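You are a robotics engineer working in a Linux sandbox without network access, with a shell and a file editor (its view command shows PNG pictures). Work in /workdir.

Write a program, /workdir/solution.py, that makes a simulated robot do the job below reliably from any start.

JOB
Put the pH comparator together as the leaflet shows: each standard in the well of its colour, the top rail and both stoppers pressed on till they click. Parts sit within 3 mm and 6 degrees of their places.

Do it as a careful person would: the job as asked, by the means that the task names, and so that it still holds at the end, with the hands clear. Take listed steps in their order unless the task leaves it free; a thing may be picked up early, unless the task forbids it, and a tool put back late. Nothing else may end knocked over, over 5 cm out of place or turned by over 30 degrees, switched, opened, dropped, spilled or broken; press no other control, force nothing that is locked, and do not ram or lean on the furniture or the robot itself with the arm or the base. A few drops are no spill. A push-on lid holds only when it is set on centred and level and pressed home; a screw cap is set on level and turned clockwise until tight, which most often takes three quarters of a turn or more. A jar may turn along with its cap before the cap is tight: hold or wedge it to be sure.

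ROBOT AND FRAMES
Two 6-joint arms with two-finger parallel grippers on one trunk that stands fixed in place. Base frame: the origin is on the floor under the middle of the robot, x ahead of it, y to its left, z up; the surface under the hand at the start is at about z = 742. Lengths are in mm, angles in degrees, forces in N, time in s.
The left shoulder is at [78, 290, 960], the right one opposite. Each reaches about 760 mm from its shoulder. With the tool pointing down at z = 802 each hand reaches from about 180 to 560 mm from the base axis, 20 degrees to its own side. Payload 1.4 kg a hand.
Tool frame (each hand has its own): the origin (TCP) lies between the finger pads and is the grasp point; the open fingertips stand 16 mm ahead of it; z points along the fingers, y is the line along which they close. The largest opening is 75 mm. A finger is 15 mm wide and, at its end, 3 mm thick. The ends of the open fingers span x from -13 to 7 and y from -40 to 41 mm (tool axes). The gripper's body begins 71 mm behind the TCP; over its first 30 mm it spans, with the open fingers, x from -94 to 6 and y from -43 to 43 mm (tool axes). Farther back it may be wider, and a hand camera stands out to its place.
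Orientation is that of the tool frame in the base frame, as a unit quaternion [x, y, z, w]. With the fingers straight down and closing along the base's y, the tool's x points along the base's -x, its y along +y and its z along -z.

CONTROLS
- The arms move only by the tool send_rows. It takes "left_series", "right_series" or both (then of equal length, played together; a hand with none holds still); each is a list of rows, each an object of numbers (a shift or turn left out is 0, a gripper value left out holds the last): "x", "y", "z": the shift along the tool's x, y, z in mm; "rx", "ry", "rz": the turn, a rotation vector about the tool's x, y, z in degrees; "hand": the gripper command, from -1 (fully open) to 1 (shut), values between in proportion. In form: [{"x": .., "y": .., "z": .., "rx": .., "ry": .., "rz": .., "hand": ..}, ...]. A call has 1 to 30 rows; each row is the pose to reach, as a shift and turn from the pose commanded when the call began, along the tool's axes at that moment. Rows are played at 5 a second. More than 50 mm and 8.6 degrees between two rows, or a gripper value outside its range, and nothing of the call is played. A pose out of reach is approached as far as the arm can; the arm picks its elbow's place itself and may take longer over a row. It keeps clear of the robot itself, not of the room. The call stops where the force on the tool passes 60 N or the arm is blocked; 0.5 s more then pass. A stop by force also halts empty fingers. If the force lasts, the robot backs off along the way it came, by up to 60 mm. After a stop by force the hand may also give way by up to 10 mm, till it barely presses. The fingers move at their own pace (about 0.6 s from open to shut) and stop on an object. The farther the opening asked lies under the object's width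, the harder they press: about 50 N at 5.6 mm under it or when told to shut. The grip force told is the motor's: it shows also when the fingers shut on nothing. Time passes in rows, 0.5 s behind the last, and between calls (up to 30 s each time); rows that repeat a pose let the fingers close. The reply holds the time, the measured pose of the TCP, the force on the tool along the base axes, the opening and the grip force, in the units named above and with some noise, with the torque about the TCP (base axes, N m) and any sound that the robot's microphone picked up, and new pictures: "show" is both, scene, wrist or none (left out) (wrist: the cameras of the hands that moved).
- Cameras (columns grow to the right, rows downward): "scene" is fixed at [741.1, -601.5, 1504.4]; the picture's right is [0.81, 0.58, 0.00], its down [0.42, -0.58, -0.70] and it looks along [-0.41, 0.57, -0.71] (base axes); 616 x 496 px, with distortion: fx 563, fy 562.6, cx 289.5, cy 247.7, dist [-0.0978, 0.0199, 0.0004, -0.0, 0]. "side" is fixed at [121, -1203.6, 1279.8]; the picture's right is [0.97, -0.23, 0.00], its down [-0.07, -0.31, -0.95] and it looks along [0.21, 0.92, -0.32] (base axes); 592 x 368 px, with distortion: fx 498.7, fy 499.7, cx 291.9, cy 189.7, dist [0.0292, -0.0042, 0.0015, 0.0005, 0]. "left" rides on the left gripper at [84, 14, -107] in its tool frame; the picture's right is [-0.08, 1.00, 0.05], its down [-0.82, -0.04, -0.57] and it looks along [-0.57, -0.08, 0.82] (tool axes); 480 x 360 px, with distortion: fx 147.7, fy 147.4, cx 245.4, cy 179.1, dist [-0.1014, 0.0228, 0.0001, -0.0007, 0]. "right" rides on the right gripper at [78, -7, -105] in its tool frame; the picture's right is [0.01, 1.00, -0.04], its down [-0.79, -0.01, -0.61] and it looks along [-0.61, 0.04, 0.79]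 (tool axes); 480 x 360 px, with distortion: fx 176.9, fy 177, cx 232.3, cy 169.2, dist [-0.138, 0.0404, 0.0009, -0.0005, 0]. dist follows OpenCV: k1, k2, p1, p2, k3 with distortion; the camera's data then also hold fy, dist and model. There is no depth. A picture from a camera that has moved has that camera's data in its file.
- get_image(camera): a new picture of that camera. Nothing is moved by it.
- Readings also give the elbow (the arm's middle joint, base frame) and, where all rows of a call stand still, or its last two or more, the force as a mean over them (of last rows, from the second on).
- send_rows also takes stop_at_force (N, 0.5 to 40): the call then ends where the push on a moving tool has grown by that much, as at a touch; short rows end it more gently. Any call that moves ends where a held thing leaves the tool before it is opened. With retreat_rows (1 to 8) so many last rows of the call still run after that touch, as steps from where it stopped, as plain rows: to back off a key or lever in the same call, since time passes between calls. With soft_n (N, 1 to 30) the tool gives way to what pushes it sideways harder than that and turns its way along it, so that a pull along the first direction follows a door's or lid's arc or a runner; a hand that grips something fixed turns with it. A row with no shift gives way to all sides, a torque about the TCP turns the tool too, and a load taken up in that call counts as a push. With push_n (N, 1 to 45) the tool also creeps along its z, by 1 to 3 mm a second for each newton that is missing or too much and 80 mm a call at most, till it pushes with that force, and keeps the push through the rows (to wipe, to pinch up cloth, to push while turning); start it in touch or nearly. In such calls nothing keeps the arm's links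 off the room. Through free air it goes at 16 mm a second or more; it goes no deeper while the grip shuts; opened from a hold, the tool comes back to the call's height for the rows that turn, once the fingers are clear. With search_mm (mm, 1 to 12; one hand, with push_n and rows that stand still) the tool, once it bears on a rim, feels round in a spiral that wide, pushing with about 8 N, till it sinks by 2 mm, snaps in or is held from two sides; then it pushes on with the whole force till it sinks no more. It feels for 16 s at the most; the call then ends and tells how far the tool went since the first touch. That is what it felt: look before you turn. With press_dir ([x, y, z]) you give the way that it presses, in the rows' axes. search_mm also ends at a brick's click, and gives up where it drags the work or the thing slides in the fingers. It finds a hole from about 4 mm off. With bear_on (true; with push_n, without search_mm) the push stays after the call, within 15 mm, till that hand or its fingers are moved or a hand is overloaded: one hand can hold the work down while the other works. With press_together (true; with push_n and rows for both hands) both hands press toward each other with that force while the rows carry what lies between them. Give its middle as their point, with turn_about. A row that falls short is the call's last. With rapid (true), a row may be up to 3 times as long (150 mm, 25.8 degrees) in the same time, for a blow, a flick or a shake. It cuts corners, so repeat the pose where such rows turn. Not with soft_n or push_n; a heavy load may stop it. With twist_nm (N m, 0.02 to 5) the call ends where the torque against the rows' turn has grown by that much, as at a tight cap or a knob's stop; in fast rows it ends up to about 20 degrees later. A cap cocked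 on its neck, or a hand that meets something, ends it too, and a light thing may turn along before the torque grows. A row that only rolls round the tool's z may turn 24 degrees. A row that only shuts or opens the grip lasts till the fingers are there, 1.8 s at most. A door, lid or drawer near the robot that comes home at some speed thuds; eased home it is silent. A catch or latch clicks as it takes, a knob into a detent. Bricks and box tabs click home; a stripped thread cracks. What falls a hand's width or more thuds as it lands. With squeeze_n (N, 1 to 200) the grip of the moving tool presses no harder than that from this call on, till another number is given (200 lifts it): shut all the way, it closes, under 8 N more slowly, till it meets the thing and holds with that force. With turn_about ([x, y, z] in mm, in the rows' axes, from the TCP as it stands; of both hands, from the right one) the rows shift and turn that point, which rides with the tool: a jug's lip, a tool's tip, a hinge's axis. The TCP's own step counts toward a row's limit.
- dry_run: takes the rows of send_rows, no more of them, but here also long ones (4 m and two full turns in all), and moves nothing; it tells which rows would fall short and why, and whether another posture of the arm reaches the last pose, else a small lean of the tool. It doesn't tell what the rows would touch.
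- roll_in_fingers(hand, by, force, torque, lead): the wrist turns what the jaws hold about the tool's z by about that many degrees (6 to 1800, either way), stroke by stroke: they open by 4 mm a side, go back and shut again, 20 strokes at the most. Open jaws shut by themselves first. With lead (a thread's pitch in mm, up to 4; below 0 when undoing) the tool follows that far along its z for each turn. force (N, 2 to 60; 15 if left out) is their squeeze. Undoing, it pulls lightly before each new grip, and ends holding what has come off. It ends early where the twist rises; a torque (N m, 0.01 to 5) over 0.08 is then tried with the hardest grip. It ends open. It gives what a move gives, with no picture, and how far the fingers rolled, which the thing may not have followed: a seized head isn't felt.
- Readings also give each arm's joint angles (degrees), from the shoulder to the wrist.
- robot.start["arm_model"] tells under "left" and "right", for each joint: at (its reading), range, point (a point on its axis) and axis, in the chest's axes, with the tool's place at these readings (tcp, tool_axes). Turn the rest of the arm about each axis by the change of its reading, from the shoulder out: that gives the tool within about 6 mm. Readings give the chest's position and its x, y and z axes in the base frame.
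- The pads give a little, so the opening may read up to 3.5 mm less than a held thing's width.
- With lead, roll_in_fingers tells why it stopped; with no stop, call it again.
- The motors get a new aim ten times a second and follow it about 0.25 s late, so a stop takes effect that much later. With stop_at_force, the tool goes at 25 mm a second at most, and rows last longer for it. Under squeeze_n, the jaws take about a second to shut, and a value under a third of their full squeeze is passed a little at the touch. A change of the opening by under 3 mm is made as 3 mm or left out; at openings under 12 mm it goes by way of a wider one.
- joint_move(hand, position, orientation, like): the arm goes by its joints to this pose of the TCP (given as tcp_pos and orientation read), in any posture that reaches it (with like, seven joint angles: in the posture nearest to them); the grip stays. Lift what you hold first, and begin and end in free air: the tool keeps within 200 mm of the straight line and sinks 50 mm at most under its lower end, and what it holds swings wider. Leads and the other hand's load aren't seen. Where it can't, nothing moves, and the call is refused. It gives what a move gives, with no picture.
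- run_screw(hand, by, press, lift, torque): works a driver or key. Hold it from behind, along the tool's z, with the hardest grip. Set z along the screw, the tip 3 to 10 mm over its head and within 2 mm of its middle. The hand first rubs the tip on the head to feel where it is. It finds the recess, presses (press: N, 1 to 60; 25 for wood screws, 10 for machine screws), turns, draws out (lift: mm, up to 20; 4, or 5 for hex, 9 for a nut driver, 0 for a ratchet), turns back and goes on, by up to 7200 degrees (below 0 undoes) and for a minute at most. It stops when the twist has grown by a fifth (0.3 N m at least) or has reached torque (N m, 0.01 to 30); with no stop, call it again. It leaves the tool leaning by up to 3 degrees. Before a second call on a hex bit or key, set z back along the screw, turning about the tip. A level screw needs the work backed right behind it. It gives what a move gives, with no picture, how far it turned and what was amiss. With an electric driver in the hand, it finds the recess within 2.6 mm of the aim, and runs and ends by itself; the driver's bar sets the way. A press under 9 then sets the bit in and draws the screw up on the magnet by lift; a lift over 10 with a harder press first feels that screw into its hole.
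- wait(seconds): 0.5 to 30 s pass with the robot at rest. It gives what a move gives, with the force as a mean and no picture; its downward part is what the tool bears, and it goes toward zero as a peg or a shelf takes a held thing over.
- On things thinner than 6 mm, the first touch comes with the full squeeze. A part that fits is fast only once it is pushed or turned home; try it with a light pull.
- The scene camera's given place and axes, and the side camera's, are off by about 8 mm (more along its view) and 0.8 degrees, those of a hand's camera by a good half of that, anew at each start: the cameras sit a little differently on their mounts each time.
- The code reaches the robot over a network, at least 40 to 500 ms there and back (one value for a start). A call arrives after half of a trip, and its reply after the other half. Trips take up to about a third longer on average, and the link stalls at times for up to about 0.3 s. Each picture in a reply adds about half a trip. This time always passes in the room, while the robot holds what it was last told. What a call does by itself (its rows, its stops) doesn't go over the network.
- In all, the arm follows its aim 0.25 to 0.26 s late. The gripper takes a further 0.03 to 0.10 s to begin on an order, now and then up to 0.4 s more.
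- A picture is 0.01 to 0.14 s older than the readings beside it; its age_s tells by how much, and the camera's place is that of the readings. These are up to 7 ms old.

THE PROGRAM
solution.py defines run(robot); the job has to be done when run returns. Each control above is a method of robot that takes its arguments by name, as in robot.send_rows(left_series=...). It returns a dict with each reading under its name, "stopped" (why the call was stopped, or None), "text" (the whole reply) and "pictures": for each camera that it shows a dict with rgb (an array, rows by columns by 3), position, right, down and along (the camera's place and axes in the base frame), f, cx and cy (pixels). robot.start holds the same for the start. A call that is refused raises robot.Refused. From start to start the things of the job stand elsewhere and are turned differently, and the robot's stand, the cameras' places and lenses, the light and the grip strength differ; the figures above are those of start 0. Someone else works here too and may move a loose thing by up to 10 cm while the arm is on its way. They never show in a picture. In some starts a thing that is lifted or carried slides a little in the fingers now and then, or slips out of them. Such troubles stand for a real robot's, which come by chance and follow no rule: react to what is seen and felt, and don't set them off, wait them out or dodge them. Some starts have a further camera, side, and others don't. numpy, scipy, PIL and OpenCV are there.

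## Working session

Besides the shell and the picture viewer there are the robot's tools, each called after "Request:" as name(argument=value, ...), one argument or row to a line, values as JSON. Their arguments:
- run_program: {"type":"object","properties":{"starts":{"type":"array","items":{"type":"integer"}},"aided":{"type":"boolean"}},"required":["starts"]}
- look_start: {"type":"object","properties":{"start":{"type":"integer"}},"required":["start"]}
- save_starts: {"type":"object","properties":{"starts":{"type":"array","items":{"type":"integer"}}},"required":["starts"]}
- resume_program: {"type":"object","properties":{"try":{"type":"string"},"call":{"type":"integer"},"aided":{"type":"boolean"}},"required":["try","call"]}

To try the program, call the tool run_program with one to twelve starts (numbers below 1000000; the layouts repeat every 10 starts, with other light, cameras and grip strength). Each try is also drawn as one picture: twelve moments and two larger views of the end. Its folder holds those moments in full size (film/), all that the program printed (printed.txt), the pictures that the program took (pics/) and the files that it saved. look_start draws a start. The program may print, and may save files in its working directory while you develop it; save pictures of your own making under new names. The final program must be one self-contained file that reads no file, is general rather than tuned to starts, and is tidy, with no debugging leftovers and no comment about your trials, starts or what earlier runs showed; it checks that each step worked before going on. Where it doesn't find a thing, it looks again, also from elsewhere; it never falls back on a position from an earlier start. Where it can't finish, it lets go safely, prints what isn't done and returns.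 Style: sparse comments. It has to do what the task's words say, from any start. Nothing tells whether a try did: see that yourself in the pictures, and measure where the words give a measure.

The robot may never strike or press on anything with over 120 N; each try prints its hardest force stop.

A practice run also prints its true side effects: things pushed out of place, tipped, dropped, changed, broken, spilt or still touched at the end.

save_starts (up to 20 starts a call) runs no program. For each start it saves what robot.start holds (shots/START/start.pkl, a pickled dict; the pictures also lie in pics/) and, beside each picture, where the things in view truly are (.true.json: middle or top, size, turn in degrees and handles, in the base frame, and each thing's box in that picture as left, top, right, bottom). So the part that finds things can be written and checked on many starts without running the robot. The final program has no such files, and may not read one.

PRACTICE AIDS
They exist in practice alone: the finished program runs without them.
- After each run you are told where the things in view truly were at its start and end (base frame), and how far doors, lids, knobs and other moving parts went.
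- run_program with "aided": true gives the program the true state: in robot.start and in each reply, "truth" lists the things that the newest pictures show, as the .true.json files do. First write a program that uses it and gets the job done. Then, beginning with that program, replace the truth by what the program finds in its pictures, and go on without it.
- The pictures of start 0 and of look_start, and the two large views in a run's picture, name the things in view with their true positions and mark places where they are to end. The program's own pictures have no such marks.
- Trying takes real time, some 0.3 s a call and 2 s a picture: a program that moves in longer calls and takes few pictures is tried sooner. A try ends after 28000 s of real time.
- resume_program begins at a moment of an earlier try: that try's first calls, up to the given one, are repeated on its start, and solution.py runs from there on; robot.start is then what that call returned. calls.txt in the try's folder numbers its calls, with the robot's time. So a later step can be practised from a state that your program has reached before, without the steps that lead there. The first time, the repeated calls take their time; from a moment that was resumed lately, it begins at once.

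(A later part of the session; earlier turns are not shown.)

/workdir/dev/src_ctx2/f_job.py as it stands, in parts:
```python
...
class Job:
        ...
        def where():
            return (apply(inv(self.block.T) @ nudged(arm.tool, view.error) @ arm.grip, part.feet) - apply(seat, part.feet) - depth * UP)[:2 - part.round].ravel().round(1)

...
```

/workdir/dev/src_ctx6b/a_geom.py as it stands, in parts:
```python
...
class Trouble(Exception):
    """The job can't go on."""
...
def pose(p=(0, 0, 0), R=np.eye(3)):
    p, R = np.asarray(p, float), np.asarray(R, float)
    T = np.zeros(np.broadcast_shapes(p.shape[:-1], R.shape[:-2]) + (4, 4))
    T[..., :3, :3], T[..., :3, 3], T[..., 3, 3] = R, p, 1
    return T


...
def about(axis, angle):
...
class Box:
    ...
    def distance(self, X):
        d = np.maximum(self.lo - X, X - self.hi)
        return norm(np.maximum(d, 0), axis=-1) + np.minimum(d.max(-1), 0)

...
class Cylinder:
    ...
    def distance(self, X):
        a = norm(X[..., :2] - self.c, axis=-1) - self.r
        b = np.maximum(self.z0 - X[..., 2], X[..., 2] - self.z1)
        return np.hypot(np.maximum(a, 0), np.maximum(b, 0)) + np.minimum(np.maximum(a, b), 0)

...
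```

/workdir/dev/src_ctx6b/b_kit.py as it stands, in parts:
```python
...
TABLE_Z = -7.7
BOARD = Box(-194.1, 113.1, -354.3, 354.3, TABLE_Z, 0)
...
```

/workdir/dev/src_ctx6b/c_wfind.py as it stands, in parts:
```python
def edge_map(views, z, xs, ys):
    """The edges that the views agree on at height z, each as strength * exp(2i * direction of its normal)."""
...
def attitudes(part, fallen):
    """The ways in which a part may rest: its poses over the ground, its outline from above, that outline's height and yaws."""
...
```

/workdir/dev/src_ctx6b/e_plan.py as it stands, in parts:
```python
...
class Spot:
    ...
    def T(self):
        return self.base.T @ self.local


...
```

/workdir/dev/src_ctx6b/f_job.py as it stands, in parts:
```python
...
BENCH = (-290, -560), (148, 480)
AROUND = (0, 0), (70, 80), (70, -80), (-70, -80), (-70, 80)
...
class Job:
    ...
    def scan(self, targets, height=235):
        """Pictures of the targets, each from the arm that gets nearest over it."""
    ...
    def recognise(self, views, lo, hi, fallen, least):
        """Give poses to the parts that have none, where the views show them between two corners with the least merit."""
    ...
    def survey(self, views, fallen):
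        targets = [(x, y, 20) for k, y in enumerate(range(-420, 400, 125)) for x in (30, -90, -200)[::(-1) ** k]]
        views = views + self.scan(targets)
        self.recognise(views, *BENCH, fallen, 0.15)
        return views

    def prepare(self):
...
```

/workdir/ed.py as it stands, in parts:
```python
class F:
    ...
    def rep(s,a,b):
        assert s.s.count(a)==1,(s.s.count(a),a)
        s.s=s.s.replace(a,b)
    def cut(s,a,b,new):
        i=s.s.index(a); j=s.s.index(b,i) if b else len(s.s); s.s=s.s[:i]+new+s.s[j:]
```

```bash
cd /workdir && cat src/e_plan.py; cat src/z_dev.py src/x_full.py; cat lib.py ph.py ph.sh mk.py an.sh
```

```text
# ---------------------------------------------------------------- planning

# For each kind: the height that the fingers reach down from, and how deep under it they may pinch.
PINCHES = {"screen": (56, (12,)), "standard": (57, (7, 9.5)), "rail": (20.2, (5.5,)), "cell": (48.3, (7, 10)),
           "stopper": (18.5, (5.3,)), "bottle": (36.6, (6.5,))}


class Spot:
    """A place for a part on the block or the board, at some depth under the opening that leads to it.

    entries are the poses, in the spot's frame, in which the part may be let go; rest is the one that it then takes.
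    """

    def __init__(self, base, local, depth, entries, rest=np.eye(4)):
        self.base, self.local, self.depth, self.entries, self.rest = base, local, depth, entries.reshape(-1, 4, 4), rest
        self.over = max(OVER_Z - local[2, 3], depth + 14)

    @property
    def T(self):
        return self.base.T @ self.local


def turns(part):
    """The turns that leave a part as it is."""
    return pose(R=about(2, np.arange(0, 360, 10 if part.round else 180)))


def tipped(part, *angles):
    """The part's poses when tipped over the lower edge of its body, to all sides."""
    edge = np.array([(np.sign(a) * part.solids[0].hi[0], 0, part.solids[0].lo[2]) for a in angles])
    return turns(part)[:, None] @ pose(edge, about(1, angles)) @ pose(-edge)


def hand_points(arm, gap):
    points = []
    for z in (16, 11, 5, -1, -7, -15, -25, -35, -45, -53, -60):
        x0, x1, thick = (np.interp(-z, -FINGER[:, 0], FINGER[:, k]) for k in (1, 2, 3))
        ys = np.outer((-1, 1), (gap / 2, gap / 2 + thick)).ravel()
        points.append(grid(np.linspace(x0, x1, 2 + int((x1 - x0) / 9)), ys, (z,)).T)
    points += [grid(np.linspace(-94, 7, 8), np.linspace(-45, 45, 7), (-65,)).T, grid((-94, 7), (-45, 0, 45), (-101,)).T,
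               grid((-75, -13), (-30, 30), (-140, -200)).T, grid((25, 45), (-12, 12), (-100,)).T,
               grid(*[(-15, 0, 15)] * 3).T + arm.bracket[:3, 3] + [6, 0, -6]]
    return np.concatenate(points) / arm.x[SCALE]


def clearance(X, things):
    """For each set of points, the least distance to the things, the bench and the leaflet behind it."""
    d = np.minimum(X[..., 2] - TABLE_Z, 0.85 * (165 + 0.6 * X[..., 2] - X[..., 0]))
    low = X[..., 2] < SAFE_Z + 10
    if low.any():
        P = X[low]
        middle, span = P.mean(0), norm(P - P.mean(0), axis=1).max() + 20
        d[low] = np.min([d[low], BOARD.distance(P)] + [t.distance(P) for t in things if t.distance(middle) < span], axis=0)
    return d.min(-1)


def pinching(point, R, depth):
    """Tool poses that have a point between the pads, depth behind their tips."""
    return pose(point - (R @ np.c_[2 - 0.364 * depth, 0 * depth, 16 - depth][..., None])[..., 0], R)


def grips(part):
    """Tables of tool poses on the part, with a price for each column; a column is one hold, turned round with the part."""
    (top, depths), alongs = PINCHES[part.kind], (0,) if part.round else range(-90, 91, 15)
    if tilt(part.T) < 30:
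        pitch, depth, along = grid((-20, -10, 0, 8, 15, 21, 27, 33, 39, 45, 50), depths, alongs)
        holds = pinching(np.c_[0 * along, along, top - depth], aim(90, pitch), depth)
        return [(part.T @ turns(part)[:, None] @ holds, ((pitch - 15) / 15) ** 2 + 0.3 * (max(depths) - depth) + (along / 30) ** 2)]
    lying, tables = bool(tilt(part.T) < 140), []
    level = about(2, heading(part.T[:3, 2])) @ about(1, (tilt(part.T) - 90) * lying)
    across = [top - depths[0]] + [top / 2, top / 4] * (top > 30), range(0, 360, 180 if lying else 30)
    endwise = [part.height - part.half_width(UP)], (90, 270)
    for zs, yaws in [across] * bool(part.round) + [endwise] * lying:
        yaw, pitch, along, z = grid(yaws, (-42, -38, -33, -20, -10, 0, 10, 20, 30, 38, 43, 47), alongs, zs)
        s, c = np.sin(np.radians(pitch)), np.cos(np.radians(pitch))
        depth = np.minimum((part.radius - 2 - 4 * abs(s)) / (c + 0.364 * s), 5)
        T = pinching(apply(part.T, np.c_[0 * z, along, z]), level @ aim(yaw, pitch), depth)
        tables.append((T[None], (pitch / 30) ** 2 + (along / 30) ** 2 + (zs[0] - z) / 8))
    return tables


def stance_costs(arm, T, shifts, radius, margin, things):
    """What tool poses cost with the fingers margin clear of a radius. They must stay in reach when shifted."""
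    q = arm.joints_for(T)
    room = np.min([arm.linkage.room(q)] + [arm.room(shifted(T, d)) + 1.5 for d in shifts], axis=0)
    ok, cost = room > 3, np.full(room.shape, np.inf)
    free = clearance(apply(T[ok], hand_points(arm, 2 * (radius + margin))), things)
    tight = 30 / np.clip(free, 1e-3, margin + 3) ** 2 + 15 / margin ** 2
    cost[ok] = np.where(free > 0.8, tight + (8 / room[ok]) ** 2 + (q[ok][:, 5] / 90) ** 2, np.inf)
    return cost + sum(25 * np.exp(-(norm(q - bad, axis=-1) / 15) ** 2) for bad in arm.shunned)


def takings(arm, T, half, things):
    """For each column of tool poses: the cost, pose and opening of its best one."""
    margins = (3, 5, 8)
    cost = np.concatenate([stance_costs(arm, T, [OVER_Z * UP], half, margin, things) for margin in margins])
    k, i = np.divmod(cost.argmin(0), len(T))
    return cost.min(0), T[i, np.arange(len(i))], 2 * (half + np.take(margins, k)) * arm.x[SCALE]


def easy_to_take(arms, part, things):
    return any((takings(arm, table, part.half_width((inv(part.T) @ table[0, 0])[:, 1]), things)[0] + price).min() < 18
               for arm, (table, price) in itertools.product(arms, grips(part)))


def landings(arm, part, spot, holds, things):
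    """For each hold: the cost of bringing the part to a spot, and the entry that suits best."""
    lean = abs(tilt(spot.entries) - tilt(spot.rest))[:, None]
    # A bar that enters leaning is let go at the opening and pushed upright.
    leaning = (lean[..., None] > 1) * (spot.depth > 0 and not part.round)
    height = leaning * (spot.depth - 3)
    P = shifted(spot.T @ spot.entries[:, None], height * UP)
    shifts = [(spot.over - height) * UP, leaning * (UP - P[..., :3, 2]) * (part.height - 8) + 15 * UP]
    cost = stance_costs(arm, P @ holds, shifts, part.half_width(holds[0, :, 1]), 3, things) + 6 * (lean > 1) + lean / 3
    cost[:, (spot.depth > 0) & (abs(holds[:, 2, 1]) > 0.5)] = np.inf
    return cost.min(0), spot.entries[cost.argmin(0)]


def best_poke(arms, point, things, shifts=()):
    """The cheapest way to bring shut fingertips to a point: arm and tool pose."""
    yaw, pitch = grid(range(-180, 180, 10), range(5, 54, 3))
    T = pose(point - aim(yaw, pitch) @ TIP, aim(yaw, pitch))
    cost = np.array([stance_costs(arm, T, [25 * UP, *shifts], -5, 5, things) + (pitch / 12) ** 2 for arm in arms])
    if cost.min() == np.inf:
        raise Setback("no hand reaches the place to press")
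    k, i = divmod(cost.argmin(), len(T))
    return arms[k], T[i]


def best_carry(arms, part, spots, things):
    """For each spot, the cheapest way for one of the arms to take the part there: cost, arm, tool pose, opening."""
    ways = [(np.inf, None, None, None)] * len(spots)
    for arm, (table, price) in itertools.product(arms, grips(part)):
        holds = inv(part.T) @ table[0]
        cost, T, gap = takings(arm, table, part.half_width(holds[0, :, 1]), things)
        ok = np.flatnonzero(cost < np.inf)
        for n, spot in enumerate(spots if len(ok) else ()):
            total = (cost + price)[ok] + landings(arm, part, spot, holds[ok], things)[0]
            if total.min() < ways[n][0]:
                ways[n] = total.min(), arm, T[ok[total.argmin()]], gap[ok[total.argmin()]]
    return ways


def open_places(things, room, count):
    """Places on the board with that much room round them, the first in reach of both arms, the rest far apart."""
    X = grid(range(-170, 90, 15), range(-270, 220, 15), (0,)).T
    X = X[np.min([thing.distance(X + 8 * UP) for thing in things], axis=0) > room]
    places, far = [], -norm(X - [-100, 0, 0], axis=1)
    for _ in range(min(count, len(X))):
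        places.append(X[far.argmax()])
        far = norm(X[:, None] - places, axis=2).min(1) - 0.3 * norm(X - [-100, 0, 0], axis=1)
    return places


def standing_spots(part, block, things):
    """Places where a part can stand for a while."""
    if part.kind == "standard":
        spots = [Spot(block, pose((-40.3, y, 7.5)), 12.5, tipped(part, -8, 0, 8)) for y in (14.9, 74.8, -67.4)]
    elif part.kind == "screen":
        spots = [Spot(RACKS, pose((-156.8, y, 0)), 16, turns(part)) for y in (-245, -225, -265)]
    elif part.kind == "rail":
        spots = [Spot(RACKS, pose((x, y, 2.7)), 0, tipped(part, -44, -36, 0, 36, 44)) for x in (-133, -144) for y in (-5, 42)]
    else:
        spots = [Spot(RACKS, pose(p), 0, tipped(part, -8, 0, 8)) for p in open_places(things, 26, 10)]
    spine = np.linspace(*part.feet, 30) + 12 * UP
    return [s for s in spots if all(t.distance(apply(s.T, spine)).min() > part.radius + 4 for t in things if t.kind in SHAPES)]


def lying_spots(part, things):
    """Places where a round part can lie with its foot away from the robot."""
    lies = [pose((part.radius + part.height / 2 * np.sin(np.radians(abs(a)))) * UP, about(1, a - 90)) @ pose(-part.height / 2 * UP)
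            for a in (0, -12, 12)]
    return [Spot(RACKS, pose(p, about(2, yaw)), 0, lies @ turns(part)[::3, None], lies[0])
            for p in open_places(things, part.height / 2 + 10, 6 * part.round) for yaw in (-80, -40, 0, 40, 80)]


def route(arms, part, seat, things):
    """The cheapest way to a part's seat, if need be over spots where it is taken anew.

    Returns the whole cost and, for the first carry, the spot, arm, tool pose and opening.
    """
    goals = [(0, seat)]

    def cheapest(T):
        ways = best_carry(arms, part.at(T), [spot for _, spot in goals], things)
        return min(((cost + more, spot, *way) for (cost, *way), (more, spot) in zip(ways, goals)), key=lambda way: way[0])

    best = cheapest(part.T)
    for spots in standing_spots(part, seat.base, things), lying_spots(part, things) if tilt(part.T) > 30 else []:
        if best[0] > 15 and spots:
            onward = [(cheapest(spot.T @ spot.rest)[0] + (3 if spot.base is seat.base else 12), spot) for spot in spots]
            goals += sorted((goal for goal in onward if goal[0] < best[0]), key=lambda goal: goal[0])[:12]
            best = cheapest(part.T)
    return best



DEV = {}
main = globals().get("main", run)


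def run(robot):
    import pickle, traceback, time
    np.set_printoptions(suppress=True, precision=2, linewidth=220, legacy='1.25')
    for c in ("scene", "left", "right"):
        if c not in robot.start["pictures"]:
            o = robot.wait(seconds=0.5)
            robot.start.update({k: v for k, v in o.items() if k not in ("pictures", "truth")})
            robot.start["pictures"].update(robot.get_image(camera=c)["pictures"])
    log = [("start", {}, robot.start)]

    class Spy:
        start, Refused = robot.start, robot.Refused

        def __getattr__(self, name):
            def call(**k):
                o = getattr(robot, name)(**k)
                log.append((name, k, o))
                ex = [l for l in o['text'].split('\n') if l and not l.startswith(('left', 'right', 'chest', 'clock', 'stops so far', 'stopped'))]
                if name != 'get_image' and (ex or o['stopped']): print('<<', len(log) - 1, name, (o['stopped'] or '')[:75], *ex, '>>')
                return o
            return call
    DEV['log'] = log
    views, moves = [], []
    look, send = Arm.look, Arm.send

    def spy_look(self, *a, **k):
        v = look(self, *a, **k)
        v.index = len(log) - 1
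        views.append(dict(i=len(log) - 1, side=self.side, T=v.T, tool=v.tool, q=self.q, lag=self.lag, x=self.x, gap=self.gap, support=v.support, kit=self.kit, model=self.tool, bracket=self.bracket,
                          held=self.held and self.held.name, grip=self.grip, block=a[0].T, parts={p.name: p.T for p in a[1]}))
        return v

    def spy_send(self, commands, *a, **k):
        q0 = self.q
        o = send(self, commands, *a, **k)
        moves.append(dict(i=len(log) - 1, side=self.side, q0=q0, cmd=np.array(commands), q=self.q, loads=self.linkage.loads(self.q), synced=self.synced, tool=self.tool, force=self.force))
        return o
    Arm.look, Arm.send = spy_look, spy_send
    t0 = time.process_time()
    import contextlib
    with open('out.txt', 'w') as fh:
        try:
            with contextlib.redirect_stdout(fh):
                main(Spy())
        except BaseException:
            fh.write(traceback.format_exc())
            print(traceback.format_exc()[-130:])
    print(DEV.get('summary', ''), end=' ')
    print('cpu', round(time.process_time() - t0), 'pics', len(views))
    pickle.dump(dict(log=log, views=views, moves=moves, notes=DEV.get('notes')), open("log.pkl", "wb"))

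import glob,pickle,sys,json
for f in sorted(glob.glob('/workdir/src/[a-w]_*.py')): exec(compile(open(f).read(),f,'exec'))
from PIL import Image
from tr import truth
np.set_printoptions(suppress=True,precision=2,linewidth=200)
SURVEYS={s:f'runs/009_start{s}' for s in (0,2,3,4,5,7,9)}; SURVEYS.update({1:'runs/008_start1',6:'runs/007_start6',8:'runs/007_start8'})
class FakeRobot:
    def __init__(s,start): s.start=start
def load(run):
    L=pickle.load(open(run+'/log.pkl','rb'))
    arms={s:Arm(FakeRobot(L['log'][0][2]),s) for s in('left','right')}
    views=[]
    for d in L['views']:
        v=View(L['log'][d['i']][2]['pictures'][d['side']]); a=arms[d['side']]
        a.x,a.gap,a.kit,a.bracket=d['x'],d['gap'],d['kit'],d['bracket']
        v.mask=a.hand_mask(v); v.__dict__.update(d); views.append(v)
    return L,views,arms
def draw(v,things,S=3,box=None,others=(),gamma=1,col=(0,255,0)):
    im=(255*(v.image/255)**gamma).astype(np.uint8)
    if box is None: box=(0,0,*v.size)
    l,t,r,b=map(int,box)
    M=np.array([[S,0,(0.5-l)*S-0.5],[0,S,(0.5-t)*S-0.5]],float)
    im=cv2.warpAffine(im,M,(int((r-l)*S),int((b-t)*S)),flags=cv2.INTER_CUBIC)
    for th in things:
        X=apply(th.T,th.edges(v.eye)[:,:3]); X=X[v.sees(X,others)]
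        for u in v.project(X): cv2.circle(im,tuple(((u@M[:,:2].T+M[:,2])*16).round().astype(int).tolist()),12,col,-1,cv2.LINE_AA,4)
    return im
def around(v,X,half):
    u=v.project(np.array(X,float)).round(); h=np.broadcast_to(half,2); return (*(u-h),*(u+h))
def sheet(ims,cols,out='v/a.png',labels=None):
    h=max(i.shape[0] for i in ims); w=max(i.shape[1] for i in ims)
    M=np.zeros((h*((len(ims)+cols-1)//cols),w*cols,3),np.uint8)
    for k,i in enumerate(ims):
        i=np.ascontiguousarray(np.clip(i,0,255).astype(np.uint8))
        if i.ndim==2: i=np.dstack([i]*3)
        if labels: cv2.putText(i,str(labels[k]),(2,11),0,0.4,(0,0,0),3); cv2.putText(i,str(labels[k]),(2,11),0,0.4,(255,255,0),1)
        M[k//cols*h:k//cols*h+i.shape[0],k%cols*w:k%cols*w+i.shape[1]]=i
    Image.fromarray(M).save(out)
def all_edges(th,eye):
    e=apply(inv(th.T),eye); E=np.concatenate([s.edges(e,th.spacing) for s in th.solids]+th.marks)
    return np.c_[apply(th.T,E[:,:3]),E[:,3:]@th.T[:3,:3].T]
def fit_shape(make,p,views,others=(),reaches=(4,3,2,2),prior=3,maxd=400):
    p=np.array(p,float);p0=p.copy()
    for reach in reaches:
        H=np.eye(len(p))/np.square(prior); b=H@(p0-p); th=make(p); ths=[make(p+1e-4*e) for e in np.eye(len(p))]
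        for v in views:
            E=all_edges(th,v.eye); ok=v.sees(E[:,:3],others)&~th.hides(v.eye,E[:,:3],-0.25)&(norm(E[:,:3]-v.eye,axis=1)<maxd)
            if ok.sum()<5: continue
            u,n,w=v.match(E[ok,:3],E[ok,3:],reach)
            r=((v.project(E[ok,:3])-u)*n).sum(1); w=w/(1+(r/(0.22*reach))**2)
            try: A=np.array([(((v.project(all_edges(t,v.eye)[ok,:3])-u)*n).sum(1)-r)/1e-4 for t in ths]).T
            except IndexError: continue
            H+=A.T@(A*w[:,None])/.36; b-=A.T@(w*r)/.36
        p=p+np.linalg.solve(H,b)
    return p,np.sqrt(np.diag(inv(H)))
def replay(run,others=()):
    L=pickle.load(open(run+'/log.pkl','rb')); R=FakeRobot(L['log'][0][2])
    arms={s:Arm(R,s) for s in('left','right')}; views=[]
    for d in L['views']:
        a=arms[d['side']]; a.q,a.lag,a.gap,a.kit=d['q'],d['lag'],d['gap'],d['kit']
        R.get_image=lambda camera: L['log'][d['i']][2]
        before=a.tool; v=a.look(others); v.before=before; v.side=d['side']; v.q=a.q; v.lag=a.lag; views.append(v)
    return L,views,arms
BLK={0:(472,-25,6),1:(588,94,8),2:(585,-156,-2),3:(607,12,4),4:(466,26,14),5:(517,-71,7),6:(486,7,10),7:(528,-205,-7),8:(461,-59,-1),9:(586,-240,-9)}
def survey(s):
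    L,V,arms=load(SURVEYS[s]); P,X=pickle.load(open(f'v/rep{s}.pkl','rb'))
    for v,(T,sup) in zip(V,P): v.T,v.support=T,sup
    for k in arms: arms[k].x=X[k]
    return V,arms
def kit_truth(s):
    T=truth(s%10); sc=[t for t in T if t['name']=='top rail'][0]['size'][0]/250
    z0=[t for t in T if t['name']=='opal screen'][0]['foot_top_z'][0]
    x,y,a=BLK[s%10]; K=pose((x,y,z0),about(2,a))@pose((15.85*sc,0,0))
    return [(t['name'],apply(inv(K),[*t['centre'][:2],t['foot_top_z'][0]])/sc,wrap(t['yaw']-a-90,180)) for t in T if 'bo' not in t['name'].split()[-1][:2] and 'block' not in t['name'] or 'bottle' in t['name']]
def extra(o): return [l for l in o['text'].split('\n') if not l.startswith(('left_','right_','chest','clock','left joints','right joints'))]
def thing(n,T): return Thing(n,*SHAPES[n.split()[-1]]).at(T)
def posed(v,n): return thing(n,v.tool@v.grip if v.held==n else v.parts[n])
def others_in(v,n=None): return [RACKS,BLOCK.at(v.block)]+[thing(k,T) for k,T in v.parts.items() if k!=n]
def fake_job(L,arms):
    job=Job(FakeRobot(L['log'][0][2])); job.arms=list(arms.values()); return job
def history(L,word):
    last={}
    for i,(n,k,o) in enumerate(L['log']):
        for t in o.get('truth') or []:
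            if word in t['name']:
                key=(tuple(t['centre']),t['yaw'],t['tilt'])
                if key not in last: print(i,o.get('clock'),t['name'],key)
                last[key]=1
def kit_frame(L):
    T=L['log'][0][2]['truth']; b=[t for t in T if 'block' in t['name']][0]
    sc=[t for t in T if t['name']=='top rail'][0]['size'][0]/250
    return pose((*b['centre'][:2],b['foot_top_z'][0]),about(2,b['yaw']+90))@pose((15.85*sc,0,0)),sc
def true_at(L,i,word):
    K,sc=kit_frame(L)
    return [((apply(inv(K),t['centre'])/sc).round(),t['yaw'],t['tilt']) for t in L['log'][i][2].get('truth') or [] if word in t['name']]
def sv(n):
    D,start=pickle.load(open(f'v/sv/{n}.pkl','rb')); S=[]
    for d in D:
        v=View.__new__(View); v.__dict__.update(d); v.image=v.image.astype(np.float32); S.append(v)
    return S,Job(FakeRobot(start))
def svs():
    out={}
    for f in sorted(glob.glob('v/sv/*.pkl')): out[int(f[:-4].split('start')[1])]=f[5:-4]
    return sorted(out.items())
Thing.refuted=[]
Thing.seat=Spot(RACKS,pose((900,0,0)),0,np.eye(4))
from lib import *
for s,n in svs()[int(sys.argv[1])::2]:
  S,job=sv(n); tr=kit_truth(s)
  for kind in sys.argv[3:]:
    things=[RACKS,BLOCK]+[thing(nm,pose(p,about(2,y))) for nm,p,y in tr if not nm.endswith(kind)]
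    part=thing(kind,None); k=0
    for sc,T,near in candidates(part,S,things,np.arange(-290,148),np.arange(-560,480),int(sys.argv[2])):
        if not is_free(part.at(T),things): continue
        true=any(norm(p-T[:3,3])<7 for nm,p,y in tr if nm.endswith(kind)) and tilt(T)<10
        if true or k<1: print(kind,'TRUE ' if true else '  fal',f'{sc:.2f}',s,*T[:3,3].round().astype(int),round(tilt(T)),flush=True)
        k+=not true
        things.append(part.at(T))
export OMP_NUM_THREADS=1 OPENBLAS_NUM_THREADS=1
python3 ph.py 0 "$@" > v/o0.txt & python3 ph.py 1 "$@" > v/o1.txt; wait
shift
for k in "$@"; do echo $k $(cat v/o[01].txt | grep -c "$k TRUE"); cat v/o[01].txt | grep "$k TRUE" | sort -k3,3n | head -5 | cut -d' ' -f3- | tr '\n' '|'; echo; cat v/o[01].txt | grep "$k  *fal" | sort -k3,3nr | head -6| cut -d' ' -f3- | tr '\n' '|'; echo; done
from lib import *
import os
os.makedirs('v/sv',exist_ok=True)
for run in sorted(glob.glob('runs/*_start*')):
    n=run[5:]
    if int(n[:3])<14 or os.path.exists(f'v/sv/{n}.pkl') or not os.path.exists(run+'/log.pkl'): continue
    try: L,V,arms=load(run)
    except Exception as e: print(n,'fail',e); continue
    S=list(itertools.takewhile(lambda v:not getattr(v,'parts',1),V))
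    if len(S)<30: continue
    out=[]
    for v in S:
        d=dict(v.__dict__); d['image']=v.image.astype(np.uint8); out.append(d)
    pickle.dump((out,{k:v for k,v in L['log'][0][2].items()}),open(f'v/sv/{n}.pkl','wb'))
python3 st.py $1
for d in runs/$1*; do echo "== ${d#runs/} snaps $(grep -c 'heard: snap' $d/out.txt)"; sh o.sh ${d#runs/} | grep -oE '(!!|[a-z]+ [a-z]+: (it|the|no)|[a-z]+ hand:|found|heard: [^s]|regrip|Stopped|Not in|Trace).*' | cut -c1-90 | uniq -c | head -${2:-12} | tr -s ' ' | tr '\n' '|'; echo; done
```

```bash
cd /workdir && diff <(sed -n '/def follow/,/def arc/p' dev/src_ctx6a/d_arm.py) <(sed -n '/def follow/,/def arc/p' src/d_arm.py); cat > e.py <<'EOF'
from ed import F
with F('d_arm') as f:
    f.rep("""        for k in range(1, len(path)):
            way[k] = np.where(way[k], way[k], way[k - 1])
""","""        for k in range(len(path)):
            way[k] = np.where(way[k], way[k], way[k - 1] if k else self.lag)
""")
with F('c_wfind') as f:
    f.rep("def outline_peaks(edges, outline, yaws, count):\n    \"\"\"The best places for a level outline in an edge map: (score, row, column, yaw).\"\"\"",
          "def outline_peaks(edges, outline, yaws, allowed):\n    \"\"\"The allowed places for a level outline in an edge map, the best first: (score, row, column, yaw).\"\"\"")
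    f.rep("""    i, j = np.nonzero((best == cv2.dilate(best, np.ones((15, 15)))) & (best > 0.08))
    return sorted(zip(best[i, j], i, j, angle[i, j]), reverse=True)[:count]""",
"""    i, j = np.nonzero((best == cv2.dilate(best, np.ones((15, 15)))) & (best > 0.11) & allowed)
    return sorted(zip(best[i, j], i, j, angle[i, j]), reverse=True)""")
    f.cut("    for (poses, outline, height, yaws), ground in itertools.product(attitudes(part, fallen), grounds):","            if ground > 0 and min(thing",
"""    rim = BOARD.distance(np.stack(np.broadcast_arrays(xs[:, None], ys, TABLE_Z / 2), -1))
    for (poses, outline, height, yaws), ground in itertools.product(attitudes(part, fallen), grounds):
        z, allowed = ground + 1.5 * (part.kind == "rail"), rim < 3 if ground >= 0 else (rim > -3) | (not part.round)
        for score, i, j, yaw in outline_peaks(edge_map(views, z + height, xs, ys), outline, yaws, allowed)[:30 if part.round else 4]:
            axes = pose((xs[i], ys[j], z), about(2, yaw))
            if ground >= 0 and score < 0.25:
                continue
""")
with F('f_job') as f:
    f.rep("T[2, 3] > part.seat.T[2, 3] + 3]\n\n    def withdraw","T[2, 3] > part.seat.T[2, 3] + 6]\n\n    def withdraw")
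EOF
python3 e.py && sh b.sh x_full; ls v/sv; export OMP_NUM_THREADS=1 OPENBLAS_NUM_THREADS=1; time sh ph.sh 0 cell stopper
```

```text
8,9c8,9
<         for k in range(len(path)):
<             way[k] = np.where(way[k], way[k], way[k - 1] if k else self.lag)
---
>         for k in range(1, len(path)):
>             way[k] = np.where(way[k], way[k], way[k - 1])
015_start2.pkl
015_start3.pkl
017_start1.pkl
017_start2.pkl
017_start3.pkl
017_start4.pkl
018_start4.pkl
018_start5.pkl
019_start6.pkl
019_start7.pkl
019_start8.pkl
019_start9.pkl
020_start4.pkl
024_start16.pkl
024_start17.pkl
026_start1.pkl
026_start5.pkl
026_start6.pkl
026_start8.pkl
026_start9.pkl
027_start20.pkl
027_start21.pkl
027_start22.pkl
027_start23.pkl
027_start24.pkl
027_start27.pkl
031_start23.pkl
031_start25.pkl
031_start27.pkl
031_start29.pkl
031_start31.pkl
031_start32.pkl
cell 42
 0.22 27 -120 -381 -8 0| 0.30 16 11 -262 0 0| 0.30 7 -119 -381 -8 0| 0.32 23 -207 -345 -8 0| 0.34 17 -118 -382 -8 0|
 fal 0.14 21 -235 473 -8 0| fal 0.14 24 -204 -153 -8 0| fal 0.14 3 -193 -357 -8 0| fal 0.11 1 -116 307 0 0| fal 0.10 27 -192 -320 -8 0| fal 0.09 17 -5 306 0 0|
stopper 42
 0.27 21 -112 -384 -8 0| 0.28 31 -112 -384 -8 0| 0.34 1 -113 -386 -8 0| 0.37 3 -207 -124 -8 0| 0.39 27 -191 -337 0 0|
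 fal 0.13 6 -246 336 -8 0| fal 0.12 20 -258 -252 -8 0| fal 0.12 3 148 -216 -8 0| fal 0.12 5 -245 351 -8 0| fal 0.11 21 -253 -537 -8 0| fal 0.11 27 -250 427 -8 0|
real	1m6.999s
user	1m57.247s
sys	0m1.460s
```

```bash
cd /workdir && cat > e.py <<'EOF'
from ed import F
with F('f_job') as f:
    f.cut("    def survey(self, views, fallen):","    def prepare(self):",
'''    def survey(self, height):
        return self.scan([(x, y, 20) for k, y in enumerate(range(-420, 400, 125)) for x in (30, -90, -200)[::(-1) ** k]], height)

''')
    f.rep("        self.survey(views, fallen=False)\n","        self.recognise(views + self.survey(235), *BENCH, False, 0.15)\n")
    f.cut("        views, looked, surveyed = [], [], False","        if part.T is None:\n            raise Trouble(f\"the {part.name} is nowhere",
'''        views, looked, sweeps, least = [], [], [(205, 0.15), (260, 0.12), (230, 0.09)], None
        while part.T is not None or sweeps:
            if part.T is None:
                height, least = sweeps.pop(0)
                views += self.survey(height)
                self.recognise(views, *BENCH, True, least)
            elif len(looked) < 3 and all(norm(part.middle - place) > 110 for place in looked):
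                looked.append(part.middle)
                (x, y, _), part.T = part.middle, None
                views += self.scan([(np.clip(x + dx, -210, 90), y + dy, 20) for dx, dy in AROUND], 235)
                self.recognise(views, *(BENCH if least else ((x - 230, y - 260), (x + 230, y + 260))), True, least or 0.28)
            else:
                break
''')
    f.rep("def scan(self, targets, height=235):","def scan(self, targets, height):")
EOF
python3 e.py && sh b.sh x_full; sed -n '/def survey/,/def face_block/p' src/f_job.py
```

```text
    def survey(self, height):
        return self.scan([(x, y, 20) for k, y in enumerate(range(-420, 400, 125)) for x in (30, -90, -200)[::(-1) ** k]], height)

    def prepare(self):
        for arm in self.arms:
            arm.park()
        kit = self.find_block()
        views = []
        for arm in self.arms:
            arm.kit = kit
            views += self.calibrate(arm)
        self.recognise(views + self.survey(235), *BENCH, False, 0.15)
        for part in self.parts:
            if part.T is None:
                self.search(part)

    def search(self, part):
        """Find a part anew, first near its last place and then everywhere."""
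        views, looked, sweeps, least = [], [], [(205, 0.15), (260, 0.12), (230, 0.09)], None
        while part.T is not None or sweeps:
            if part.T is None:
                height, least = sweeps.pop(0)
                views += self.survey(height)
                self.recognise(views, *BENCH, True, least)
            elif len(looked) < 3 and all(norm(part.middle - place) > 110 for place in looked):
                looked.append(part.middle)
                (x, y, _), part.T = part.middle, None
                views += self.scan([(np.clip(x + dx, -210, 90), y + dy, 20) for dx, dy in AROUND], 235)
                self.recognise(views, *(BENCH if least else ((x - 230, y - 260), (x + 230, y + 260))), True, least or 0.28)
            else:
                break
        if part.T is None:
            raise Trouble(f"the {part.name} is nowhere to be seen")
        print('found', part.middle.round(), round(tilt(part.T)), round(heading(part.T[:3, 1]) - 90))  # DBG

    def face_block(self, eye):
```

Request:
run_program(
  starts=[33,34,36,37,38,40],
)

```text
start 33: the program ran to its end; ended at 1432 s after 587 calls; force stops 0; side effects: none; picture: runs/032_start33/film.png
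truly, at the start (base frame, mm): green standard middle [438.0, 276.0, 782.0], turned 120.0 degrees; purple standard middle [562.0, 246.0, 782.0], turned -86.0 degrees; orange standard middle [558.0, 306.0, 782.0], turned -140.0 degrees; blue standard middle [604.0, 336.0, 782.0], turned 45.0 degrees; red standard middle [486.0, 323.0, 782.0], turned -20.0 degrees; teal standard middle [496.0, 266.0, 782.0], turned -31.0 degrees; yellow standard middle [451.0, 239.0, 782.0], turned 77.0 degrees; opal screen middle [490.0, -255.0, 781.0], turned 107.0 degrees; comparator cell middle [543.0, -324.0, 777.0], turned 74.0 degrees; comparator cell middle [440.0, -342.0, 770.0], turned 47.0 degrees; indicator bottle middle [630.0, -398.0, 773.0], turned 150.0 degrees; top rail middle [501.0, 215.0, 760.0], turned 6.0 degrees; cell stopper middle [526.0, -164.0, 762.0], turned 165.0 degrees; cell stopper middle [425.0, -122.0, 755.0], turned -49.0 degrees
truly, at the end (base frame, mm): green standard middle [623.0, 13.0, 789.0], turned 116.0 degrees; purple standard middle [629.0, -76.0, 789.0], turned -136.0 degrees; orange standard middle [620.0, 72.0, 789.0], turned -142.0 degrees; blue standard middle [627.0, -46.0, 789.0], turned 38.0 degrees; red standard middle [618.0, 102.0, 789.0], turned -21.0 degrees; teal standard middle [625.0, -17.0, 789.0], turned -42.0 degrees; yellow standard middle [622.0, 43.0, 789.0], turned 76.0 degrees; opal screen middle [638.0, 14.0, 788.0], turned -87.0 degrees; comparator cell middle [583.0, 26.0, 785.0], turned 113.0 degrees; comparator cell middle [579.0, 84.0, 785.0], turned 98.0 degrees; indicator bottle middle [588.0, -55.0, 787.0], turned 179.0 degrees; top rail middle [623.0, 13.0, 821.0], turned -87.0 degrees; cell stopper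 middle [583.0, 26.0, 811.0], turned -165.0 degrees; cell stopper middle [579.0, 84.0, 811.0], turned -59.0 degrees
middle cell cpu 136 pics 113

start 34: the program ran to its end; ended at 1723 s after 564 calls; force stops 0; side effects: none; picture: runs/032_start34/film.png
truly, at the start (base frame, mm): green standard middle [379.0, 254.0, 768.0], turned 15.0 degrees; purple standard middle [419.0, 327.0, 768.0], turned -93.0 degrees; orange standard middle [323.0, 240.0, 768.0], turned 67.0 degrees; blue standard middle [364.0, 314.0, 768.0], turned 87.0 degrees; red standard middle [251.0, 262.0, 768.0], turned 76.0 degrees; teal standard middle [268.0, 226.0, 768.0], turned 75.0 degrees; yellow standard middle [308.0, 300.0, 768.0], turned 163.0 degrees; opal screen middle [403.0, -250.0, 767.0], turned 100.0 degrees; comparator cell middle [369.0, -128.0, 763.0], turned 130.0 degrees; comparator cell middle [532.0, -214.0, 763.0], turned 61.0 degrees; indicator bottle middle [591.0, -258.0, 766.0], turned -95.0 degrees; top rail middle [308.0, 72.0, 751.0], turned -68.0 degrees; cell stopper middle [408.0, -385.0, 740.0], turned -42.0 degrees; cell stopper middle [308.0, -151.0, 740.0], turned -133.0 degrees; brown work board middle [442.0, 20.0, 743.0], turned -76.0 degrees; comparator block middle [466.0, 26.0, 772.0], turned -76.0 degrees
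truly, at the end (base frame, mm): green standard middle [481.0, 29.0, 775.0], turned 46.0 degrees; purple standard middle [503.0, -60.0, 775.0], turned -93.0 degrees; orange standard middle [466.0, 88.0, 775.0], turned 138.0 degrees; blue standard middle [496.0, -30.0, 775.0], turned 76.0 degrees; red standard middle [460.0, 118.0, 775.0], turned 176.0 degrees; teal standard middle [489.0, 0.0, 775.0], turned 3.0 degrees; yellow standard middle [474.0, 58.0, 775.0], turned -117.0 degrees; opal screen middle [497.0, 32.0, 774.0], turned 104.0 degrees; comparator cell middle [369.0, -128.0, 763.0], turned 130.0 degrees; comparator cell middle [532.0, -214.0, 763.0], turned 61.0 degrees; indicator bottle middle [591.0, -258.0, 766.0], turned -95.0 degrees; top rail middle [529.0, 38.0, 749.0], turned 103.0 degrees; cell stopper middle [408.0, -385.0, 740.0], turned -42.0 degrees; cell stopper middle [308.0, -151.0, 740.0], turned -133.0 degrees
top rail middle cell cpu 448 pics 159

start 36: the program ran to its end; ended at 1397 s after 504 calls; force stops 0; side effects: none; picture: runs/032_start36/film.png
truly, at the start (base frame, mm): green standard middle [329.0, 269.0, 782.0], turned -92.0 degrees; purple standard middle [356.0, 233.0, 782.0], turned -80.0 degrees; orange standard middle [288.0, 195.0, 782.0], turned -154.0 degrees; blue standard middle [288.0, 284.0, 782.0], turned 19.0 degrees; red standard middle [411.0, 215.0, 782.0], turned 111.0 degrees; teal standard middle [458.0, 315.0, 782.0], turned 42.0 degrees; yellow standard middle [402.0, 305.0, 782.0], turned 65.0 degrees; opal screen middle [382.0, -254.0, 781.0], turned 95.0 degrees; comparator cell middle [433.0, -367.0, 777.0], turned -125.0 degrees; comparator cell middle [563.0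, -254.0, 777.0], turned 128.0 degrees; indicator bottle middle [472.0, -406.0, 772.0], turned 41.0 degrees; top rail middle [348.0, -6.0, 765.0], turned 107.0 degrees; cell stopper middle [512.0, -152.0, 761.0], turned 18.0 degrees; cell stopper middle [412.0, -235.0, 761.0], turned 15.0 degrees; brown work board middle [462.0, 3.0, 757.0], turned -80.0 degrees; comparator block middle [486.0, 7.0, 786.0], turned -80.0 degrees
truly, at the end (base frame, mm): green standard middle [503.0, 10.0, 789.0], turned -32.0 degrees; purple standard middle [520.0, -80.0, 789.0], turned -139.0 degrees; orange standard middle [492.0, 71.0, 789.0], turned -74.0 degrees; blue standard middle [514.0, -50.0, 789.0], turned -42.0 degrees; red standard middle [486.0, 101.0, 789.0], turned 151.0 degrees; teal standard middle [508.0, -20.0, 789.0], turned 51.0 degrees; yellow standard middle [497.0, 40.0, 789.0], turned 74.0 degrees; opal screen middle [518.0, 12.0, 788.0], turned 100.0 degrees; comparator cell middle [448.0, 79.0, 784.0], turned -74.0 degrees; comparator cell middle [460.0, 18.0, 784.0], turned 168.0 degrees; indicator bottle middle [474.0, -65.0, 787.0], turned 80.0 degrees; top rail middle [503.0, 10.0, 822.0], turned 100.0 degrees; cell stopper middle [460.0, 18.0, 811.0], turned -11.0 degrees; cell stopper middle [448.0, 79.0, 811.0], turned 46.0 degrees
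DONE cpu 130 pics 109

start 37: the program ran to its end; ended at 1537 s after 633 calls; force stops 0; side effects: none; picture: runs/032_start37/film.png
truly, at the start (base frame, mm): green standard middle [472.0, 45.0, 768.0], turned 61.0 degrees; purple standard middle [528.0, 38.0, 768.0], turned 63.0 degrees; orange standard middle [472.0, 135.0, 768.0], turned -129.0 degrees; blue standard middle [396.0, 71.0, 768.0], turned 177.0 degrees; red standard middle [423.0, 113.0, 768.0], turned 40.0 degrees; teal standard middle [592.0, 92.0, 768.0], turned 168.0 degrees; yellow standard middle [533.0, 127.0, 768.0], turned 70.0 degrees; opal screen middle [355.0, -434.0, 767.0], turned 83.0 degrees; comparator cell middle [376.0, -578.0, 756.0], turned 18.0 degrees; comparator cell middle [423.0, -366.0, 764.0], turned -118.0 degrees; indicator bottle middle [483.0, -545.0, 766.0], turned -101.0 degrees; top rail middle [416.0, -106.0, 752.0], turned -83.0 degrees; cell stopper middle [324.0, -269.0, 741.0], turned 39.0 degrees; cell stopper middle [308.0, -523.0, 748.0], turned -28.0 degrees; brown work board middle [503.0, -202.0, 744.0], turned -97.0 degrees; comparator block middle [528.0, -205.0, 773.0], turned -97.0 degrees
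truly, at the end (base frame, mm): green standard middle [544.0, -207.0, 776.0], turned 10.0 degrees; purple standard middle [533.0, -297.0, 776.0], turned 15.0 degrees; orange standard middle [552.0, -146.0, 776.0], turned -178.0 degrees; blue standard middle [537.0, -267.0, 776.0], turned 127.0 degrees; red standard middle [556.0, -117.0, 776.0], turned 0.0 degrees; teal standard middle [541.0, -237.0, 776.0], turned 128.0 degrees; yellow standard middle [548.0, -177.0, 776.0], turned 20.0 degrees; opal screen middle [560.0, -208.0, 775.0], turned -97.0 degrees; comparator cell middle [513.0, -127.0, 771.0], turned 57.0 degrees; comparator cell middle [505.0, -187.0, 771.0], turned -108.0 degrees; indicator bottle middle [495.0, -270.0, 774.0], turned -81.0 degrees; top rail middle [544.0, -207.0, 808.0], turned 83.0 degrees; cell stopper middle [505.0, -187.0, 798.0], turned 70.0 degrees; cell stopper middle [513.0, -127.0, 798.0], turned 62.0 degrees; comparator block middle [528.0, -205.0, 773.0], turned -97.0 degrees
DONE cpu 190 pics 137

start 38: the program ran to its end; ended at 1607 s after 680 calls; force stops 0; side effects: none; picture: runs/032_start38/film.png
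truly, at the start (base frame, mm): green standard middle [327.0, 181.0, 770.0], turned -56.0 degrees; purple standard middle [384.0, 240.0, 770.0], turned -79.0 degrees; orange standard middle [381.0, 202.0, 770.0], turned 115.0 degrees; blue standard middle [495.0, 237.0, 770.0], turned -127.0 degrees; red standard middle [440.0, 238.0, 770.0], turned 7.0 degrees; teal standard middle [329.0, 241.0, 770.0], turned 31.0 degrees; yellow standard middle [438.0, 178.0, 770.0], turned 2.0 degrees; opal screen middle [316.0, -298.0, 769.0], turned 89.0 degrees; comparator cell middle [522.0, -360.0, 766.0], turned 114.0 degrees; comparator cell middle [352.0, -267.0, 766.0], turned 4.0 degrees; indicator bottle middle [378.0, -491.0, 761.0], turned -137.0 degrees; top rail middle [340.0, -37.0, 755.0], turned 89.0 degrees; cell stopper middle [414.0, -346.0, 751.0], turned -151.0 degrees; cell stopper middle [307.0, -48.0, 751.0], turned 30.0 degrees; comparator block middle [461.0, -59.0, 775.0], turned -91.0 degrees; brown work board middle [437.0, -58.0, 746.0], turned -91.0 degrees
truly, at the end (base frame, mm): green standard middle [478.0, -60.0, 778.0], turned -116.0 degrees; purple standard middle [475.0, -149.0, 778.0], turned -149.0 degrees; orange standard middle [479.0, -1.0, 778.0], turned 145.0 degrees; blue standard middle [476.0, -120.0, 778.0], turned -128.0 degrees; red standard middle [480.0, 28.0, 778.0], turned 27.0 degrees; teal standard middle [477.0, -90.0, 778.0], turned 90.0 degrees; yellow standard middle [479.0, -31.0, 778.0], turned 21.0 degrees; opal screen middle [492.0, -61.0, 777.0], turned 88.0 degrees; comparator cell middle [440.0, 15.0, 773.0], turned 163.0 degrees; comparator cell middle [438.0, -44.0, 773.0], turned -7.0 degrees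; indicator bottle middle [435.0, -126.0, 776.0], turned -98.0 degrees; top rail middle [478.0, -60.0, 809.0], turned 88.0 degrees; cell stopper middle [440.0, 15.0, 799.0], turned -105.0 degrees; cell stopper middle [438.0, -44.0, 799.0], turned -10.0 degrees
DONE cpu 187 pics 144

start 40: the program ran to its end; ended at 1267 s after 494 calls; force stops 0; side effects: none; picture: runs/032_start40/film.png
truly, at the start (base frame, mm): green standard middle [468.0, 286.0, 780.0], turned -167.0 degrees; purple standard middle [301.0, 206.0, 780.0], turned 159.0 degrees; orange standard middle [352.0, 274.0, 780.0], turned -172.0 degrees; blue standard middle [295.0, 268.0, 780.0], turned -149.0 degrees; red standard middle [417.0, 218.0, 780.0], turned 113.0 degrees; teal standard middle [407.0, 254.0, 780.0], turned 72.0 degrees; yellow standard middle [359.0, 212.0, 780.0], turned 149.0 degrees; opal screen middle [332.0, -287.0, 779.0], turned -81.0 degrees; comparator cell middle [510.0, -260.0, 775.0], turned -117.0 degrees; comparator cell middle [464.0, -303.0, 775.0], turned -138.0 degrees; indicator bottle middle [545.0, -316.0, 778.0], turned 158.0 degrees; top rail middle [342.0, -24.0, 764.0], turned -86.0 degrees; cell stopper middle [365.0, -193.0, 760.0], turned -65.0 degrees; cell stopper middle [382.0, -99.0, 760.0], turned 8.0 degrees; brown work board middle [446.0, -28.0, 755.0], turned -84.0 degrees; comparator block middle [472.0, -25.0, 785.0], turned -84.0 degrees
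truly, at the end (base frame, mm): green standard middle [489.0, -24.0, 788.0], turned -158.0 degrees; purple standard middle [498.0, -116.0, 788.0], turned 99.0 degrees; orange standard middle [482.0, 38.0, 788.0], turned -133.0 degrees; blue standard middle [495.0, -85.0, 788.0], turned 151.0 degrees; red standard middle [479.0, 69.0, 788.0], turned 154.0 degrees; teal standard middle [492.0, -55.0, 788.0], turned 92.0 degrees; yellow standard middle [486.0, 7.0, 788.0], turned -161.0 degrees; opal screen middle [504.0, -22.0, 787.0], turned 96.0 degrees; comparator cell middle [445.0, -12.0, 783.0], turned -98.0 degrees; comparator cell middle [440.0, 50.0, 783.0], turned -98.0 degrees; indicator bottle middle [454.0, -97.0, 786.0], turned 168.0 degrees; top rail middle [488.0, -24.0, 821.0], turned -84.0 degrees; cell stopper middle [445.0, -12.0, 810.0], turned -66.0 degrees; cell stopper middle [440.0, 50.0, 810.0], turned 29.0 degrees
DONE cpu 108 pics 106
```

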